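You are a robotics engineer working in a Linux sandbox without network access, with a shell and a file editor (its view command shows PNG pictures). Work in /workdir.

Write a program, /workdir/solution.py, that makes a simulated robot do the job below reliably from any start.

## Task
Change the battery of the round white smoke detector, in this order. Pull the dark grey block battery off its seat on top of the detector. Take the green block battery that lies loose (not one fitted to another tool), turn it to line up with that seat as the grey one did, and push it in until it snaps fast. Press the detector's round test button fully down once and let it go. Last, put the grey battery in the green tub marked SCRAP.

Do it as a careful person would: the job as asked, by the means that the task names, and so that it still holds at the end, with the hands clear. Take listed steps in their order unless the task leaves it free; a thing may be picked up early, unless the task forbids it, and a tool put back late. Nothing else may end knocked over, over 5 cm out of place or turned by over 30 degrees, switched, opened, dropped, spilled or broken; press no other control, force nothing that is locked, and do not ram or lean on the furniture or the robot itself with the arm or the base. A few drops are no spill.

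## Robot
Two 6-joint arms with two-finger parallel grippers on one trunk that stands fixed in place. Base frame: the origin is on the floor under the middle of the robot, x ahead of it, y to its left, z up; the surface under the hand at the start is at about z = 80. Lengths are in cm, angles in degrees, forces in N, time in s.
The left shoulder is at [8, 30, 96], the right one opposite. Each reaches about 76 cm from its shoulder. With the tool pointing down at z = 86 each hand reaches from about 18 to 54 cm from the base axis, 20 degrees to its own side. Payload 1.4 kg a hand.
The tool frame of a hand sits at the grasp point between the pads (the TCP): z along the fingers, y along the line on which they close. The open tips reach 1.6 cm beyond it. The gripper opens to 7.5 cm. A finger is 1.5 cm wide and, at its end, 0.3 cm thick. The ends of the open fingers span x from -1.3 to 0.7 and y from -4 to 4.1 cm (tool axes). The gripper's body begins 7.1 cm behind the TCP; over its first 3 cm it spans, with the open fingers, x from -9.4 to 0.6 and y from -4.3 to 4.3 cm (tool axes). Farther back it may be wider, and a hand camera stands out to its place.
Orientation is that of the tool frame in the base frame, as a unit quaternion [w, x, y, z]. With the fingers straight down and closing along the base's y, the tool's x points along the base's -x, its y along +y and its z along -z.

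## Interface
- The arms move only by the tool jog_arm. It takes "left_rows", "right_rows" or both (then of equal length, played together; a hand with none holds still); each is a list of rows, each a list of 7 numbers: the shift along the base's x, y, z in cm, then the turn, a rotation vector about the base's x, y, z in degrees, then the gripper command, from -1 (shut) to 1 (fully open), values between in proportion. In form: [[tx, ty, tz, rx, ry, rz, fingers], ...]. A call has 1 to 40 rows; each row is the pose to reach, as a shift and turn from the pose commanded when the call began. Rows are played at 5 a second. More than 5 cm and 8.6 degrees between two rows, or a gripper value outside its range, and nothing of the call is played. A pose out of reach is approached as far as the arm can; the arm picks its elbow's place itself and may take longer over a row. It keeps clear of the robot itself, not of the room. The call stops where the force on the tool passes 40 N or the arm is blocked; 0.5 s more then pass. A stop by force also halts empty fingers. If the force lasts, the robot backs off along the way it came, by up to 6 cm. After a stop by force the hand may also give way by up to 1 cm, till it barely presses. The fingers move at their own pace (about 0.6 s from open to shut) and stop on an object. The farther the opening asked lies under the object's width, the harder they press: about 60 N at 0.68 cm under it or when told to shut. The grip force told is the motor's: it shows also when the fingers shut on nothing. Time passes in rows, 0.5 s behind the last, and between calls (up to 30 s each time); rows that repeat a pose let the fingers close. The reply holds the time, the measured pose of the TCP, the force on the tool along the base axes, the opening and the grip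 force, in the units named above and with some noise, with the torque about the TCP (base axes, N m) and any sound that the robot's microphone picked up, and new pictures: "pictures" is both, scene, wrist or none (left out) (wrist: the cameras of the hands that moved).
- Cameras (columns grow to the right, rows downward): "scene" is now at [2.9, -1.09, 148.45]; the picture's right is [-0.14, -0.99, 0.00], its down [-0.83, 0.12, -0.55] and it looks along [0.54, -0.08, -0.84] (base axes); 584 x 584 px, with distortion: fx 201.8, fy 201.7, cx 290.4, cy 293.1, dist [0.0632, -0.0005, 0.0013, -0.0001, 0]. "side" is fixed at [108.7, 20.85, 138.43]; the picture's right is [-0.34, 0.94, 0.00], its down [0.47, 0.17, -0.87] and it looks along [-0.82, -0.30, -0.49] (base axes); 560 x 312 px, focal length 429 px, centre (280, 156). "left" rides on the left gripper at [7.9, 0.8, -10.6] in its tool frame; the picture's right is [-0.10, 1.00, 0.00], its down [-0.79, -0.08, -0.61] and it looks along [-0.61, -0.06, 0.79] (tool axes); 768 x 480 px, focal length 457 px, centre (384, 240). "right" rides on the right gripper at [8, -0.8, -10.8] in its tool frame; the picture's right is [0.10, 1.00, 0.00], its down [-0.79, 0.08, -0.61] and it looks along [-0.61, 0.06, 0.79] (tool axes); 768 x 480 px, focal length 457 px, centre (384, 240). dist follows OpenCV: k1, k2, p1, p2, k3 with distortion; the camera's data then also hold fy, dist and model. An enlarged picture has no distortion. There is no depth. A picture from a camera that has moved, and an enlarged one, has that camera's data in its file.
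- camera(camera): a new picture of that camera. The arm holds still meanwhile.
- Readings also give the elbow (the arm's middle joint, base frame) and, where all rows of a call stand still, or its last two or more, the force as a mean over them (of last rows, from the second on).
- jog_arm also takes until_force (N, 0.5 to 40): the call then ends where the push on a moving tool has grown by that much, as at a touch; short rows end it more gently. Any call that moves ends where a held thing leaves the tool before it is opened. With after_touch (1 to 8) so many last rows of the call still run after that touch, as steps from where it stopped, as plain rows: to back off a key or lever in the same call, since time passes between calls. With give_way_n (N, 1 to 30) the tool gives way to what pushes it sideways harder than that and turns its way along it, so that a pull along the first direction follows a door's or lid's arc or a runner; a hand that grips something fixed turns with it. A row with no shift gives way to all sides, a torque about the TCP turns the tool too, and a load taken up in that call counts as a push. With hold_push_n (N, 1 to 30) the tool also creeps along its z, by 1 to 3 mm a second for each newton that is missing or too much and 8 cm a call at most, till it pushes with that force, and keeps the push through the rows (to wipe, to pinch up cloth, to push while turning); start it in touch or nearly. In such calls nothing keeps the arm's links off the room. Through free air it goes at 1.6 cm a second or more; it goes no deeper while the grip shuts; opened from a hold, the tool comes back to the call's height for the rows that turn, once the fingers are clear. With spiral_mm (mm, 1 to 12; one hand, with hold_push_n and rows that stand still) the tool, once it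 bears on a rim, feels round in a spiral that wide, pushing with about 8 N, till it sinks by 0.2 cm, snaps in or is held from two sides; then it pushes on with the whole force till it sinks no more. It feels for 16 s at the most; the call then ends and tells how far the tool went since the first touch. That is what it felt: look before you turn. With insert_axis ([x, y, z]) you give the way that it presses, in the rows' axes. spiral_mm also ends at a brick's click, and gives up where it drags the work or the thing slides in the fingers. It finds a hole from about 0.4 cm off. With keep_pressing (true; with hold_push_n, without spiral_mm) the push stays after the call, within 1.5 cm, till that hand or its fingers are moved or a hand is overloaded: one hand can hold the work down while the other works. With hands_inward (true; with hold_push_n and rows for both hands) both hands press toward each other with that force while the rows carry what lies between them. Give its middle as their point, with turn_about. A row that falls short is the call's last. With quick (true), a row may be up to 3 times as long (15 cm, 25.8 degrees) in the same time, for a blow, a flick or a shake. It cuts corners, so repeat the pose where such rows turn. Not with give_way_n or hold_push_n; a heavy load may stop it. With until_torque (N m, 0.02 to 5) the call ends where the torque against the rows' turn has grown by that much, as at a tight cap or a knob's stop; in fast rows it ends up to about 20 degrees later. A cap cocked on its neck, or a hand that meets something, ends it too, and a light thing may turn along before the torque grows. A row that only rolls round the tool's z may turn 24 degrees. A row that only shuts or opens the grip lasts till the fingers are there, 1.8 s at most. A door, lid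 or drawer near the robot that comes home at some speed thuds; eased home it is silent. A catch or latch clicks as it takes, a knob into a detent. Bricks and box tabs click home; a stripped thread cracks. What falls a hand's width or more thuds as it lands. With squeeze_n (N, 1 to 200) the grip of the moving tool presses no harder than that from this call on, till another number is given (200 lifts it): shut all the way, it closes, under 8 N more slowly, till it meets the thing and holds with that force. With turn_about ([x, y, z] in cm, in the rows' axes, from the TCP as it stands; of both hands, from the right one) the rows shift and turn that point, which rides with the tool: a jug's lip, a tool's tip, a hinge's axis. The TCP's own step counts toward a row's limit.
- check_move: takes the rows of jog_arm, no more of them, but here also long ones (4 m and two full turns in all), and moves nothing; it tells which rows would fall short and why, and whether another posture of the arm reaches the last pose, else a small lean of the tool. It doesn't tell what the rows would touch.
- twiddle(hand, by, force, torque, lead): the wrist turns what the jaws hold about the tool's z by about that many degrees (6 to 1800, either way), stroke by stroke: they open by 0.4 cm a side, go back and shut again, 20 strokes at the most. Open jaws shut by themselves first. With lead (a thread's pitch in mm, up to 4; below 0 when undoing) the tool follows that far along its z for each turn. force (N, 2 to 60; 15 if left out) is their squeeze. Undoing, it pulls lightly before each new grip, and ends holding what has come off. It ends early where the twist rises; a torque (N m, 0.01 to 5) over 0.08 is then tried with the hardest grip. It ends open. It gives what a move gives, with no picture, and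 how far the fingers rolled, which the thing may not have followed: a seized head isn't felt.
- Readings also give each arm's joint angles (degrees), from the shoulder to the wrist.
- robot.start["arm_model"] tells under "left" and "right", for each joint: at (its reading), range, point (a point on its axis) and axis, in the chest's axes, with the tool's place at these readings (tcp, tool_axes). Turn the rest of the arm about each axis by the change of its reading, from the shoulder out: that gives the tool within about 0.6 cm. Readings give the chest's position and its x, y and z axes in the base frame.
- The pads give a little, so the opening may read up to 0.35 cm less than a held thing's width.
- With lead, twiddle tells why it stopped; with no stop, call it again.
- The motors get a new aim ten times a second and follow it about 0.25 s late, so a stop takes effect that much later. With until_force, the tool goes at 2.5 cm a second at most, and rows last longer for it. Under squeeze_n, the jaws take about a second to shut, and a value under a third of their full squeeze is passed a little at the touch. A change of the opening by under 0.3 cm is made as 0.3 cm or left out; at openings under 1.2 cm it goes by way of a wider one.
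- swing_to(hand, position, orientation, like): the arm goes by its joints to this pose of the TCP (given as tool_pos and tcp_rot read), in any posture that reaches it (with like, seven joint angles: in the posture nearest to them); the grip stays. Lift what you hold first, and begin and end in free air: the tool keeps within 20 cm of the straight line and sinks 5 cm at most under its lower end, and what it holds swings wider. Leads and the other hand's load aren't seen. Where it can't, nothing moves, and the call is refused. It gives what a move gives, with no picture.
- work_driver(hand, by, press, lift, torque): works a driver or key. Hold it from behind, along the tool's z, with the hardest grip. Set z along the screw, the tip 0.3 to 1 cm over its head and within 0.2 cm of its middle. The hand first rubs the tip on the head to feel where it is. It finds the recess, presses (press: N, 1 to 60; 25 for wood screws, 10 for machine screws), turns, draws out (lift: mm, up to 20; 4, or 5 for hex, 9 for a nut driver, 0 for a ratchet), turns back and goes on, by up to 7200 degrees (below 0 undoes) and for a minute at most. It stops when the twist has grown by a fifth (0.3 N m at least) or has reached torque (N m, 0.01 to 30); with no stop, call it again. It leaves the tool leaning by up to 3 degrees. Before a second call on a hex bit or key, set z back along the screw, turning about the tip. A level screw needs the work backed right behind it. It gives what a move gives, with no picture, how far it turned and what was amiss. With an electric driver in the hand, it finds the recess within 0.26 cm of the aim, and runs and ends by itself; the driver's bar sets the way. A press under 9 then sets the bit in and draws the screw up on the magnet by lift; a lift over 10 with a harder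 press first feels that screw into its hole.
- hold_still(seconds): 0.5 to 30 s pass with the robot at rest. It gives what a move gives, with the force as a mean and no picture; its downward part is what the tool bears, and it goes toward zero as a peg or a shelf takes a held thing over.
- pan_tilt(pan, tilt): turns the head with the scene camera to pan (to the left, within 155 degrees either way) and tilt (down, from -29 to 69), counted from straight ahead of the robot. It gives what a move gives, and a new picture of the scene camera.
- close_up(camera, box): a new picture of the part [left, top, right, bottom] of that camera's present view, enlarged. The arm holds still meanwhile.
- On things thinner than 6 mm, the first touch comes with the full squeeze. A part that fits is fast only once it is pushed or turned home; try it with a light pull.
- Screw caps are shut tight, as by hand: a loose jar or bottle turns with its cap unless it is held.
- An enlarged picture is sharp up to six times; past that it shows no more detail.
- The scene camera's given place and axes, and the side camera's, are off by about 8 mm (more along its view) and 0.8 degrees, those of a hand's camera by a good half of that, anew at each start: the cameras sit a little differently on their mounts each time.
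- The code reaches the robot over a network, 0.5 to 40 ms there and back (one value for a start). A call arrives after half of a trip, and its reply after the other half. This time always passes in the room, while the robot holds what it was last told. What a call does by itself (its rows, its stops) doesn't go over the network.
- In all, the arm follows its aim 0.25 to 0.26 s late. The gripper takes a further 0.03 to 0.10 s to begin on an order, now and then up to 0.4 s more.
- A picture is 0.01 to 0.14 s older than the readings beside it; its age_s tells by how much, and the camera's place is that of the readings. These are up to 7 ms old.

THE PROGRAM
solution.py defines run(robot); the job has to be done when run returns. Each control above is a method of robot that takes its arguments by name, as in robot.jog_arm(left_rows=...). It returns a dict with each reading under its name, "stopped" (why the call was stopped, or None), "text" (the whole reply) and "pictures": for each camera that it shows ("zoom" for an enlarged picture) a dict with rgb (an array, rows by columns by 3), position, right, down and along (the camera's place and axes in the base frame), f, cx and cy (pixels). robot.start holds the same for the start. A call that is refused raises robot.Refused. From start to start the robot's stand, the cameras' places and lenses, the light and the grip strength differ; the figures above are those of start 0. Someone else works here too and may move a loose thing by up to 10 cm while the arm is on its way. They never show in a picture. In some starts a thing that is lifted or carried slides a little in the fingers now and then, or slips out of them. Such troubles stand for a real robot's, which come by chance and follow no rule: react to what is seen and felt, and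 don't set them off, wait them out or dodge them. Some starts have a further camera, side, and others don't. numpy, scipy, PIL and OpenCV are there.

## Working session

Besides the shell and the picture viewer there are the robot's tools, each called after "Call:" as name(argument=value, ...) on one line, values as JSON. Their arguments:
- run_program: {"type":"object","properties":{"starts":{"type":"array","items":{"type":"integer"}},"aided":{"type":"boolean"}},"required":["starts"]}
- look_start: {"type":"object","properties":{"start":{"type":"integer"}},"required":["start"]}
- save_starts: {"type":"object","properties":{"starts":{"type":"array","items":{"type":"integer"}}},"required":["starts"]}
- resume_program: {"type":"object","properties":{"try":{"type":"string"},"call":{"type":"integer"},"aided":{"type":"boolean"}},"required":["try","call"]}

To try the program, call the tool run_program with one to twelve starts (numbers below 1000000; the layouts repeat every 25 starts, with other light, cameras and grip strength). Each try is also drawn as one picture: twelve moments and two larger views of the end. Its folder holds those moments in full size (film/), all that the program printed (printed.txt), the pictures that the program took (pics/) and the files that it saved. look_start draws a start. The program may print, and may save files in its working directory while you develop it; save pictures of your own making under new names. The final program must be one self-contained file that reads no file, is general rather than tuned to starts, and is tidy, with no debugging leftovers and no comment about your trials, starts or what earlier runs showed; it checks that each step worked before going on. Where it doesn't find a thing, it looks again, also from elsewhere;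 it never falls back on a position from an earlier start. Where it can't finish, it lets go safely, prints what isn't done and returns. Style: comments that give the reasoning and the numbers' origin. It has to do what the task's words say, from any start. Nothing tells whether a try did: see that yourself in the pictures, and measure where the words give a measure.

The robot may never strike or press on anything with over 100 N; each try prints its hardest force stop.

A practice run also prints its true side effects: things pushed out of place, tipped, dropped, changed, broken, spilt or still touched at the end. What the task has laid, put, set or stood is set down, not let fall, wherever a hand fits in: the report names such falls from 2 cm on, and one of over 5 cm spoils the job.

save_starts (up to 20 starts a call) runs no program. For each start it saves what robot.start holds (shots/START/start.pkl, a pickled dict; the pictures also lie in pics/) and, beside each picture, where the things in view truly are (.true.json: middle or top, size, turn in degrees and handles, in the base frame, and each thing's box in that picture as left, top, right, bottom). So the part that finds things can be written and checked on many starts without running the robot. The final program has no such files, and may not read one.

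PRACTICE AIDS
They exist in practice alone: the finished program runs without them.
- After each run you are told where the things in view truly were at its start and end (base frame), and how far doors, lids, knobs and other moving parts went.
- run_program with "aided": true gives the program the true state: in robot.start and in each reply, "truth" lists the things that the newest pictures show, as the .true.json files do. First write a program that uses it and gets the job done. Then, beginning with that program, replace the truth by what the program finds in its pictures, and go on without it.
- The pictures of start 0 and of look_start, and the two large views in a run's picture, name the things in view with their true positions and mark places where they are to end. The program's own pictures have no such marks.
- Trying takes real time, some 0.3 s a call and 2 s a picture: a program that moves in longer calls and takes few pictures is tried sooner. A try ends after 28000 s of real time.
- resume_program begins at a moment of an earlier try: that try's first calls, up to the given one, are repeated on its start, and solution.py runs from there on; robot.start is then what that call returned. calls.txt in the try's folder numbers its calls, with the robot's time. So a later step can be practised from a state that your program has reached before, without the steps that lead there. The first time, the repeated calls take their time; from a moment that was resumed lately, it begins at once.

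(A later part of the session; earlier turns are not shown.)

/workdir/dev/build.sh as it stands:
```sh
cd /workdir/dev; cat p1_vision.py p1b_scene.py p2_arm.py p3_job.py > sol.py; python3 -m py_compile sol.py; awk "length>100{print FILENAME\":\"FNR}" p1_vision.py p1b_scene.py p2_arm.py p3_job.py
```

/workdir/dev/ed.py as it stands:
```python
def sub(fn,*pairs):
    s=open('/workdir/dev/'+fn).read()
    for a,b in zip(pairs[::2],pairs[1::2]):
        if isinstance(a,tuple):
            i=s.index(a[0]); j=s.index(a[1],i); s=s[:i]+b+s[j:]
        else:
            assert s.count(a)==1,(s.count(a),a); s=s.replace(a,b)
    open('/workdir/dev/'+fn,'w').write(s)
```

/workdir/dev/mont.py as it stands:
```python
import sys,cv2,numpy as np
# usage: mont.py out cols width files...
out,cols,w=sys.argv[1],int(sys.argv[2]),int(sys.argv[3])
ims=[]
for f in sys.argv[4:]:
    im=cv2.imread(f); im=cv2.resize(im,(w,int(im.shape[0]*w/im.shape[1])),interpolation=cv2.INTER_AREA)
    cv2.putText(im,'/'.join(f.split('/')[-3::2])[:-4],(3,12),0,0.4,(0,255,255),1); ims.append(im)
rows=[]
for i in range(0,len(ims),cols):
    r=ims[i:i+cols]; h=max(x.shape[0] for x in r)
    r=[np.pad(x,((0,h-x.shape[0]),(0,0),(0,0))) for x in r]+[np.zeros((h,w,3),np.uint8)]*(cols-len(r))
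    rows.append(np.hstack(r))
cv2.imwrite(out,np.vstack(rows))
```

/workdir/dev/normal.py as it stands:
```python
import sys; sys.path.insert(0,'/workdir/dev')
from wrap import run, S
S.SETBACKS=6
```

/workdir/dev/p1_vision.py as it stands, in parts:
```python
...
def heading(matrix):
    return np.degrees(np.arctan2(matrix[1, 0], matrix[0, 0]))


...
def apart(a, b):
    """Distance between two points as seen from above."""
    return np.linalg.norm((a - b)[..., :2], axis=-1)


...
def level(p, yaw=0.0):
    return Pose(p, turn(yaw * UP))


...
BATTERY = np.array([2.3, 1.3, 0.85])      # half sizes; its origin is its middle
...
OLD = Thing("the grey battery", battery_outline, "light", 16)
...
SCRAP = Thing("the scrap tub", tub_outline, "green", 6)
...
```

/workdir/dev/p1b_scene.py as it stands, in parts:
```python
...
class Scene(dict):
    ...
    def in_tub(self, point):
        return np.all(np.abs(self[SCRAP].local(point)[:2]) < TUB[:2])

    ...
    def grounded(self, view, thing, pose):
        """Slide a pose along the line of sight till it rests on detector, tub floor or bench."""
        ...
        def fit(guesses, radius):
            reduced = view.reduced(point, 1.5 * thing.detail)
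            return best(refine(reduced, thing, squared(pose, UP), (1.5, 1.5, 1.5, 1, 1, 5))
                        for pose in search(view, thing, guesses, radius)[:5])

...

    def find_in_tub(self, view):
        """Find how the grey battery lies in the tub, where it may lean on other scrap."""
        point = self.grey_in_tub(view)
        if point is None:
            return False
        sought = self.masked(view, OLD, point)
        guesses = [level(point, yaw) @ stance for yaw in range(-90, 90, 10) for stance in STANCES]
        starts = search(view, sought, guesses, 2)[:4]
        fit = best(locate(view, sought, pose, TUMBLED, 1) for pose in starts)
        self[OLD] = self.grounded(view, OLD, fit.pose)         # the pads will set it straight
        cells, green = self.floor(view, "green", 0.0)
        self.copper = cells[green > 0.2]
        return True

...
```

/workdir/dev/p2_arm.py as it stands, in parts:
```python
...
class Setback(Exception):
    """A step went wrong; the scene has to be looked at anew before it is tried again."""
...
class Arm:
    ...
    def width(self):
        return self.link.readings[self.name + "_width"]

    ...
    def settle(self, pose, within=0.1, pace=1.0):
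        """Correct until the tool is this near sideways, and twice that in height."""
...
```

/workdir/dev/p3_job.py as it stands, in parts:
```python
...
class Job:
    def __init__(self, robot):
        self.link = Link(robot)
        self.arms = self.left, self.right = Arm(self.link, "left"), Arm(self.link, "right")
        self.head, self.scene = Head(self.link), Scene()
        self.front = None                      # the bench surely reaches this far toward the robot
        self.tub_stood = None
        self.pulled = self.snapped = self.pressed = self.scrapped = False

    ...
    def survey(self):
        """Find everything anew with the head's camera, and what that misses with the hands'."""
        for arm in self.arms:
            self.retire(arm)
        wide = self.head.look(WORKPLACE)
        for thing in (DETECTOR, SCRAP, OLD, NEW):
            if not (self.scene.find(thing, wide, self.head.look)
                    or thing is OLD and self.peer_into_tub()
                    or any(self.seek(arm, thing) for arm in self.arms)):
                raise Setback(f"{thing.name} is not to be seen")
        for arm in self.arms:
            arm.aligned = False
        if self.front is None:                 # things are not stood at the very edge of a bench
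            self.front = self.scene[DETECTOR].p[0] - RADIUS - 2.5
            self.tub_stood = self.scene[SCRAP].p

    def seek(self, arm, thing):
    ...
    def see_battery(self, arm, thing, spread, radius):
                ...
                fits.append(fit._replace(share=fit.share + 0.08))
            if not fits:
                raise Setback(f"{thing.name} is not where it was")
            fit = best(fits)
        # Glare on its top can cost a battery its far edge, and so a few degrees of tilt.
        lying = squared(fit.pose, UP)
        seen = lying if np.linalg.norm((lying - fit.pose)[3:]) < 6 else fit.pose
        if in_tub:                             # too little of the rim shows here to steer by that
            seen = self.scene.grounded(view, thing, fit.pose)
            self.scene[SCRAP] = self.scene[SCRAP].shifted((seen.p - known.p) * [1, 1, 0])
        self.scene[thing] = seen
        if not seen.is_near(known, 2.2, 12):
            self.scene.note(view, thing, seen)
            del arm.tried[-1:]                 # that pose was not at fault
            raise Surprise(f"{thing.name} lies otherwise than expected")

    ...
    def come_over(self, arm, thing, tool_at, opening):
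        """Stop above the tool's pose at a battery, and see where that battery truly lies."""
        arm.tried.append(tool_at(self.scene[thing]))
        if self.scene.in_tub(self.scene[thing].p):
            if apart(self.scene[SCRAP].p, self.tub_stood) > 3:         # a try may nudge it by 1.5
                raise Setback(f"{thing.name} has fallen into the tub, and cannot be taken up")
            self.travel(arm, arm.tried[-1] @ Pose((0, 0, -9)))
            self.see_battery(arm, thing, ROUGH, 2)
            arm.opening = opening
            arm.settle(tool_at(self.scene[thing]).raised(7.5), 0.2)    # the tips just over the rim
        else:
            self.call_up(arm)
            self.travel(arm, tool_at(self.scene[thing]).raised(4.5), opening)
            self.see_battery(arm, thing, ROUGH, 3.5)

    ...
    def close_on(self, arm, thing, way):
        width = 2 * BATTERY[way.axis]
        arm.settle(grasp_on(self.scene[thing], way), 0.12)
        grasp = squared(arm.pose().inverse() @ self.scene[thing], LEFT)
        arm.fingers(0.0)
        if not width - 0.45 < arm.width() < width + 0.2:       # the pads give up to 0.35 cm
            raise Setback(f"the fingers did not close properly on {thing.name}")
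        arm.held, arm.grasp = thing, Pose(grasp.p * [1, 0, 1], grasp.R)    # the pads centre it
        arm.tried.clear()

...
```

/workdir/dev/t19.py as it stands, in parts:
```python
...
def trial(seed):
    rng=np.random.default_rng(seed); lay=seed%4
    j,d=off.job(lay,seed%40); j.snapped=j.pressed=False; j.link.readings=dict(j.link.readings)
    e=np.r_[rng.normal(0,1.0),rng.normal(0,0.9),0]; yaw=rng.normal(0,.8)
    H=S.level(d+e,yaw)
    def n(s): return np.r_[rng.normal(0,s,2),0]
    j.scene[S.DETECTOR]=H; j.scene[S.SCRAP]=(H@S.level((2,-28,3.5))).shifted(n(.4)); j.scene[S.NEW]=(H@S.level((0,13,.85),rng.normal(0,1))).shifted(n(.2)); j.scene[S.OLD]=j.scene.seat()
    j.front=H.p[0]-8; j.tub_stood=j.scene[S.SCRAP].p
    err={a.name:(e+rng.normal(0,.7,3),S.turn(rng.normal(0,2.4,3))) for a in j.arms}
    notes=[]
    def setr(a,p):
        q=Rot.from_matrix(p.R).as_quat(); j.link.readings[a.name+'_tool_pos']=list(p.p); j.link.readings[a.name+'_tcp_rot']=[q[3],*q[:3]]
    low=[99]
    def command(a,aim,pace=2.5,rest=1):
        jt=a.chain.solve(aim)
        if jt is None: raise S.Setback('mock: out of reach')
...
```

```bash
cd /workdir; grep -v "elbow\|parklag\|mount" runs/067_start113/log.txt | sed -n '/DROPPED/,$p' | sed -n 21,48p | cut -c1-200; echo; grep -v "elbow\|parklag\|mount\|oriented\|above [gs][rm]\|let_go" runs/067_start114/log.txt | sed -n '/DROPPED/,$p' | grep -v "locate grey battery 0.[0-5]" | cut -c1-190 | head -70; python3 dev/mont.py view/a.jpg 2 760 runs/067_start113/o019.jpg runs/067_start113/o021.jpg runs/067_start113/o026.jpg runs/067_start113/o030.jpg
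```

```text
[85 t121]   locate grey battery 0.61/1.00 [ 55.53 -26.62  81.47] [89.6 -3.1 -2.8] d [ 0.4  0.4 -0.1 -0.4 -0.2 -1.6] | true [53.9, -28.1, 81.2] y-4.0 t0 o025
[85 t121]   locate grey battery 0.84/1.00 [ 55.52 -26.88  81.5 ] [105.9  -4.4  -2.3] d [ 0.3  0.1 -0.1 15.9 -1.6 -1.9] | true [53.9, -28.1, 81.2] y-4.0 t0 o026
[85 t121]   locate grey battery 0.89/1.00 [ 55.57 -26.29  80.66] [139.7  -5.4  -1.1] d [  0.4   0.7  -0.9 -40.2   1.7  -2.1] | true [53.9, -28.1, 81.2] y-4.0 t0 o027
[85 t121]   locate grey battery 0.36/1.00 [ 52.24 -28.08  80.92] [60.6 73.1 73.5] d [-2.9 -1.1 -0.7 -3.5 -3.7  9.2] | true [53.9, -28.1, 81.2] y-4.0 t0 o028
[85 t121] >> setback: the grey battery lies otherwise than expected
[85 t121] let_go []
[85 t121] scrap_old []
[85 t121] take ['right', 'the grey battery', <function Job.scrap_old.<locals>.<lambda> at 0x7f6cd7eb6480>]
[85 t121] pick ['right', 'the grey battery', (0, -1, 10, -10)]
[87 t124]   locate grey battery 0.65/1.00 [ 55.58 -26.18  80.82] [179.9  -6.9   0. ] d [ 0.1  0.4 -0.3 -0.  -0.   0. ] | true [53.9, -28.1, 81.2] y-4.0 t0 o029
[87 t124]   locate grey battery 0.88/1.00 [ 55.57 -26.24  80.42] [139.6  -5.1  -2.2] d [  0.1   0.3  -0.7 -40.2   3.3   0.2] | true [53.9, -28.1, 81.2] y-4.0 t0 o030
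[87 t124]   locate grey battery 0.79/1.00 [ 55.57 -26.56  80.82] [-79.6   2.3  -5.3] d [ 0.1  0.  -0.3 10.2 -2.3 -0.5] | true [53.9, -28.1, 81.2] y-4.0 t0 o031
[87 t124]   locate grey battery 0.61/1.00 [ 54.98 -26.3   80.32] [-141.3   41.6  -95.5] d [ -0.5   0.3  -0.8  23.5  20.5 -12. ] | true [53.9, -28.1, 81.2] y-4.0 t0 o032
[88 t126]    settle r [0.2] [ 55.07 -26.84  90.28] err [-0.09 -0.05  0.06  0.16  0.11  0.16] F [-5.7, -0.5, -1.7] w 5.97
[89 t128]    settle r [0.2, 1.5] [ 55.06 -26.78  84.67] err [-0.1   0.01 -0.25 -0.05  0.06 -0.19] F [-0.5, -0.5, 2.1] w 5.97
[90 t128]   locate grey battery 0.55/1.00 [ 55.37 -26.66  80.58] [-179.8    7.2    0. ] d [-0.1 -0.  -0.6  0.   0.  -0.4] | true [53.9, -28.1, 81.2] y-4.0 t0 o033
[90 t128]   locate grey battery 0.77/1.00 [ 55.42 -26.21  80.69] [141.4  -2.5  -2.8] d [ -0.    0.4  -0.5 -38.4   3.6   2.1] | true [53.9, -28.1, 81.2] y-4.0 t0 o034
[90 t128]   locate grey battery 0.80/1.00 [ 55.28 -26.16  80.43] [-68.3   4.5   2.3] d [-0.2  0.5 -0.7 21.8  3.7  2.7] | true [53.9, -28.1, 81.2] y-4.0 t0 o035
[90 t128]   locate grey battery 0.00/0.00 [ 50.91 -23.42  83.98] [-126.6   10.9 -101.8] d [-4.5  3.2  2.8 18.  11.6 10.9] | true [53.9, -28.1, 81.2] y-4.0 t0 o036
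[90 t128] >> setback: the grey battery lies otherwise than expected
[90 t128] let_go []
[90 t128] scrap_old []
[90 t128] take ['right', 'the grey battery', <function Job.scrap_old.<locals>.<lambda> at 0x7f6cd7eb6480>]
[90 t128] pick ['right', 'the grey battery', (0, -1, 10, -10)]
[93 t131]   locate grey battery 0.62/1.00 [ 55.52 -27.18  81.25] [-90.4   3.1  -2.9] d [ 0.4 -0.1 -0.4 -0.4  0.1 -2.3] | true [53.9, -28.1, 81.2] y-4.0 t0 o037
[93 t131]   locate grey battery 0.85/1.00 [ 55.55 -26.93  81.19] [-75.9   2.8  -4.5] d [ 0.4  0.1 -0.4 14.  -1.3 -3.3] | true [53.9, -28.1, 81.2] y-4.0 t0 o038
[93 t131]   locate grey battery 0.89/1.00 [ 55.56 -26.64  80.88] [-41.    2.1  -4.1] d [  0.4   0.4  -0.7 -41.    2.6  -2.6] | true [53.9, -28.1, 81.2] y-4.0 t0 o039
[93 t131]   locate grey battery 0.54/1.00 [ 54.54 -27.09  81.29] [-118.3   32.4  -96.8] d [ -0.6  -0.1  -0.3 -56.    8.7   9.5] | true [53.9, -28.1, 81.2] y-4.0 t0 o040

[72 t98] >> --- DROPPED at -2.3 8.4 [45.1, -15.4, 81.9] y1.0 t44
PIPES ([([44.2, -25.9, 81.1], -81.0), ([44.2, -19.1, 81.1], -90.0), ([47.2, -25.8, 81.1], -63.0), ([47.2, -19.0, 81.1], -72.0), ([50.2, -18.8, 81.1], -54.0)], '[47.0, -22.8, 83.5] y-90.0 t0'
[72 t98] survey []
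[75 t98]   above scrap tub 1.00/1.00 [ 48.65 -23.15  83.5 ] [ 0.   0.  -0.5] | true [47.0, -22.8, 83.5] y-90.0 t0 o017
[76 t98] peer_into_tub []
[78 t105]   locate scrap tub 1.00/0.51 [ 48.21 -20.42  83.98] [ 3.6  0.5 -0.7] d [-0.4  2.7  0.5  3.6  0.5 -0.2] | true [47.0, -22.8, 83.5] y-90.0 t0 o019
[78 t105]     align right [1.14 2.09 0.12] [-1.1 -3.9 -1.7]
[78 t105]   locate grey battery 0.93/0.61 [ 46.35 -13.31  81.7 ] [-3.4 -6.5  1.6] d [ 0.  -0.   0.6 -3.9 -7.1  1.6] | true [45.1, -15.4, 81.9] y1.0 t44 o020
[78 t105]   locate grey battery 0.91/0.61 [ 46.25 -13.3   81.71] [-1.9  6.2  1.3] d [-0.1  0.   0.6 -2.9  5.4 -8.7] | true [45.1, -15.4, 81.9] y1.0 t44 o021
[78 t105]   locate grey battery 0.82/0.96 [ 46.32 -13.7   82.08] [85.5 -0.5  1.1] d [-0.  -0.1  1.  -4.2 -1.6  0.4] | true [45.1, -15.4, 81.9] y1.0 t44 o022
[78 t105]   locate grey battery 0.84/0.62 [ 47.53 -13.38  81.29] [-8.8 72.1  0.6] d [ -0.3  -0.2   0.1  -6.3 -15.2   5.9] | true [45.1, -15.4, 81.9] y1.0 t44 o023
[78 t105]     find_in_tub True [ 46.33 -13.71  81.6 ] [45.1, -15.4, 81.9] y1.0 t44
[80 t110] scrap_old []
[80 t110] take ['right', 'the grey battery', <function Job.scrap_old.<locals>.<lambda> at 0x7f19a564d580>]
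[80 t110] pick ['right', 'the grey battery', (0, -1, 30, 10)]
[82 t116] >> setback: the grey battery is not where it was
[82 t116] survey []
[86 t121]   above scrap tub 1.00/1.00 [ 48.65 -23.15  83.5 ] [ 0.   0.  -0.5] | true [47.0, -22.8, 83.5] y-90.0 t0 o030
[87 t121] peer_into_tub []
[89 t128]   locate scrap tub 1.00/0.51 [ 48.29 -20.41  83.56] [ 0.4 -0.2 -0.6] d [-0.4  2.7  0.1  0.4 -0.2 -0.1] | true [47.0, -22.8, 83.5] y-90.0 t0 o032
[89 t128]     align right [1.18 2.18 0.06] [-1.5 -3.7 -1.7]
[89 t128]   locate grey battery 0.93/0.61 [ 46.42 -13.21  81.73] [-1.9 -6.   1.1] d [-0.   0.1  0.6 -2.4 -6.1  1.1] | true [45.1, -15.4, 81.9] y1.0 t44 o033
[89 t128]   locate grey battery 0.93/0.61 [ 46.41 -13.21  81.71] [-1.7 -5.9  1.3] d [ 0.1 -0.   0.6 -1.9 -6.3 -8.7] | true [45.1, -15.4, 81.9] y1.0 t44 o034
[89 t128]   locate grey battery 0.79/0.94 [ 46.43 -13.7   82.02] [82.2 -1.3  1.4] d [-0.  -0.1  0.9 -7.5 -1.7  0.1] | true [45.1, -15.4, 81.9] y1.0 t44 o035
[89 t128]   locate grey battery 0.79/0.62 [ 47.63 -13.13  81.23] [ 1.4 85.  -0.8] d [-0.3  0.   0.1 -0.3 -1.9 -1.4] | true [45.1, -15.4, 81.9] y1.0 t44 o036
[89 t128]     find_in_tub True [ 46.43 -13.7   81.6 ] [45.1, -15.4, 81.9] y1.0 t44
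[91 t133] scrap_old []
[91 t133] take ['right', 'the grey battery', <function Job.scrap_old.<locals>.<lambda> at 0x7f19a564ede0>]
[91 t133] pick ['right', 'the grey battery', (2, -1, 10, 10)]
[93 t137]   locate grey battery 0.60/0.66 [ 46.43 -13.82  81.93] [77.2  0.7 -0.2] d [  0.   -0.1   0.3 -12.8   0.6   0.3] | true [45.1, -15.4, 81.9] y1.0 t44 o039
[93 t137]   locate grey battery 0.85/0.74 [ 46.7  -13.66  81.39] [137.8   6.6  -5.6] d [  0.3   0.   -0.2 -41.9   4.4   5.1] | true [45.1, -15.4, 81.9] y1.0 t44 o040
[93 t137] >> setback: the grey battery lies otherwise than expected
[93 t137] scrap_old []
[93 t137] take ['right', 'the grey battery', <function Job.scrap_old.<locals>.<lambda> at 0x7f19a564ede0>]
[93 t137] pick ['right', 'the grey battery', (1, -1, 10, 10)]
[93 t137] >> setback: the grey battery has fallen into the tub, and cannot be taken up
[93 t137] survey []
[97 t141]   above scrap tub 1.00/1.00 [ 48.65 -23.15  83.5 ] [ 0.   0.  -0.5] | true [47.0, -22.8, 83.5] y-90.0 t0 o043
[98 t141] peer_into_tub []
[100 t148]   locate scrap tub 1.00/0.50 [ 48.32 -20.42  83.49] [ 0.1 -0.1 -0.6] d [-0.3  2.7 -0.   0.1 -0.1 -0.1] | true [47.0, -22.8, 83.5] y-90.0 t0 o045
[100 t148]     align right [1.2  2.2  0.08] [-1.6 -3.6 -1.7]
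[100 t148]   locate grey battery 0.93/0.59 [ 46.46 -13.22  81.69] [-2.3 -5.4  1.2] d [ 0.  -0.   0.6 -3.  -6.   1.1] | true [45.1, -15.4, 81.9] y1.0 t44 o046
[100 t148]   locate grey battery 0.93/0.60 [ 46.38 -13.2   81.76] [-0.   5.9  1.4] d [-0.  -0.1  0.6 -1.5  5.3 -8.6] | true [45.1, -15.4, 81.9] y1.0 t44 o047
[100 t148]   locate grey battery 0.72/0.86 [ 46.45 -13.57  82.  ] [91.7 -0.4  0.7] d [-0.   0.1  0.9  2.  -1.2  0.2] | true [45.1, -15.4, 81.9] y1.0 t44 o048
[100 t148]   locate grey battery 0.93/0.59 [ 46.45 -13.21  81.75] [-1.6 -5.2  1. ] d [-0.1 -0.1  0.6 -2.9 -5.5 10.9] | true [45.1, -15.4, 81.9] y1.0 t44 o049
[100 t148]     find_in_tub True [ 46.38 -13.16  81.15] [45.1, -15.4, 81.9] y1.0 t44
[102 t153] scrap_old []
[102 t153] take ['right', 'the grey battery', <function Job.scrap_old.<locals>.<lambda> at 0x7f19a564de40>]
[102 t153] pick ['right', 'the grey battery', (0, -1, 40, 10)]
[105 t159] >> setback: the grey battery is not where it was
[105 t159] survey []
[110 t166]   above scrap tub 1.00/1.00 [ 48.65 -23.15  83.5 ] [ 0.   0.  -0.5] | true [47.0, -22.8, 83.5] y-90.0 t0 o056
[111 t166] peer_into_tub []
[113 t173]   locate scrap tub 1.00/0.51 [ 48.31 -20.37  83.53] [-0.1  0.1 -0.6] d [-0.3  2.8  0.  -0.1  0.1 -0.1] | true [47.0, -22.8, 83.5] y-90.0 t0 o058
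[113 t173]     align right [1.19 2.17 0.05] [-1.5 -3.7 -1.7]
[113 t173]   locate grey battery 0.88/0.60 [ 46.36 -13.19  81.77] [-0.7  6.8  1.8] d [-0.1 -0.1  0.7 -1.4  6.2  1.8] | true [45.1, -15.4, 81.9] y1.0 t44 o059
[113 t173]   locate grey battery 0.88/0.60 [ 46.35 -13.19  81.76] [-0.3  7.   1.9] d [-0.1 -0.1  0.6 -1.6  6.5 -8.1] | true [45.1, -15.4, 81.9] y1.0 t44 o060
[113 t173]   locate grey battery 0.70/0.89 [ 46.47 -13.58  81.99] [89.1 -1.2  2.9] d [ 0.   0.   0.9 -0.6 -3.1  1.1] | true [45.1, -15.4, 81.9] y1.0 t44 o061
[113 t173]   locate grey battery 0.90/0.61 [ 47.64 -13.19  81.26] [-4.3 73.9  2.4] d [ -0.3  -0.1   0.1  -2.1 -13.6   4.4] | true [45.1, -15.4, 81.9] y1.0 t44 o062
[113 t173]     find_in_tub True [ 47.57 -13.27  82.6 ] [45.1, -15.4, 81.9] y1.0 t44
[115 t178] scrap_old []
[115 t178] take ['right', 'the grey battery', <function Job.scrap_old.<locals>.<lambda> at 0x7f19a564f880>]
[115 t178] pick ['right', 'the grey battery', (2, 1, 10, 0)]
[115 t178] >> setback: the grey battery has fallen into the tub, and cannot be taken up
[115 t178] survey []
[118 t178]   above scrap tub 1.00/1.00 [ 48.65 -23.15  83.5 ] [ 0.   0.  -0.5] | true [47.0, -22.8, 83.5] y-90.0 t0 o065
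[119 t178] peer_into_tub []
[121 t186]   locate scrap tub 1.00/0.50 [ 48.28 -20.4   83.45] [ 0.   0.  -0.6] d [-0.4  2.7 -0.1  0.   0.  -0.1] | true [47.0, -22.8, 83.5] y-90.0 t0 o067
[121 t186]     align right [1.18 2.18 0.1 ] [-1.5 -3.7 -1.7]
[121 t186]   locate grey battery 0.91/0.61 [ 46.41 -13.22  81.7 ] [-3.4 -5.9  1.2] d [ 0.1 -0.   0.6 -3.6 -6.2  1.2] | true [45.1, -15.4, 81.9] y1.0 t44 o068
```

View /workdir/view/a.jpg

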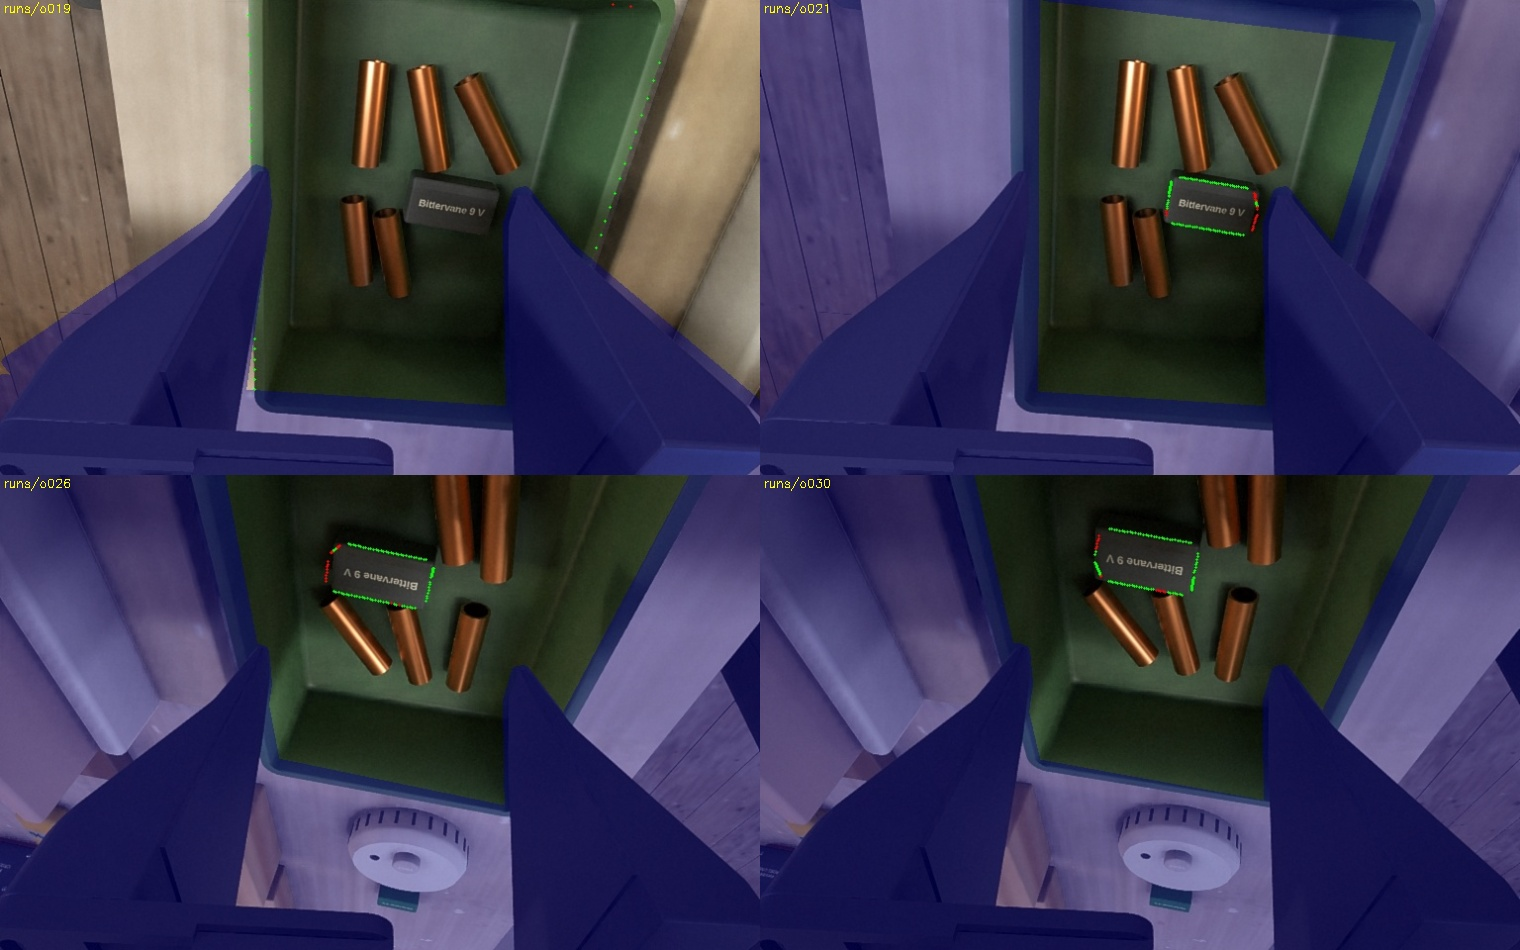

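```bash
cd /workdir/dev; cat > /tmp/e.py <<'EOF'
from ed import sub
sub('p1b_scene.py','''        self[OLD] = self.grounded(view, OLD, fit.pose)         # the pads will set it straight
''','''        self[OLD] = self.on_floor(view, fit.pose)
''')
sub('p1b_scene.py','''    def find_in_tub(self, view):
''','''    def on_floor(self, view, battery):
        """A battery seen in the tub is taken to lie flat, unless it stands on end.

        Its sides mirror the green floor, so its roll cannot be told; the pads will set it straight.
        """
        if abs(battery.R[2, 0]) < 0.7:
            battery = level(battery.p, heading(battery.R))
        return self.grounded(view, OLD, battery)

    def find_in_tub(self, view):
''')
sub('p3_job.py','''            seen = self.scene.grounded(view, thing, fit.pose)
''','''            seen = self.scene.on_floor(view, fit.pose)
''')
sub('p3_job.py','''        width = 2 * BATTERY[way.axis]
        arm.settle(''','''        width = 2 * BATTERY[way.axis]
        least = 2 * BATTERY[2] if self.scene.in_tub(self.scene[thing].p) else width
        arm.settle(''')
sub('p3_job.py','''        if not width - 0.45 < arm.width()''','''        if not least - 0.45 < arm.width()''')
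sub('p3_job.py','''        self.tub_stood = None
''','''        self.tub_places = []                   # where each survey has found it
''')
sub('p3_job.py','''            self.tub_stood = self.scene[SCRAP].p
''','')
sub('p3_job.py','''                raise Setback(f"{thing.name} is not to be seen")
''','''                raise Setback(f"{thing.name} is not to be seen")
            if thing is SCRAP:
                self.tub_places.append(self.scene[SCRAP].p)
''')
sub('p3_job.py','''            if apart(self.scene[SCRAP].p, self.tub_stood) > 3:         # a try may nudge it by 1.5
''','''            if apart(self.tub_places[0], self.tub_places[-1]) > 3:     # a try may nudge it by 1.5
''')
EOF
PYTHONPATH=. python3 /tmp/e.py; sh build.sh; sed -i 's/j.tub_stood=j.scene\[S.SCRAP\].p/j.tub_places=[j.scene[S.SCRAP].p]; j.pulled=False/' t19.py; grep -n tub_stood *.py | grep -v sol_v; OMP_NUM_THREADS=1 OPENBLAS_NUM_THREADS=1 python3 t19.py 40 | head -1; cd ..; cp dev/normal.py solution.py
```

```text
0 of 40
```

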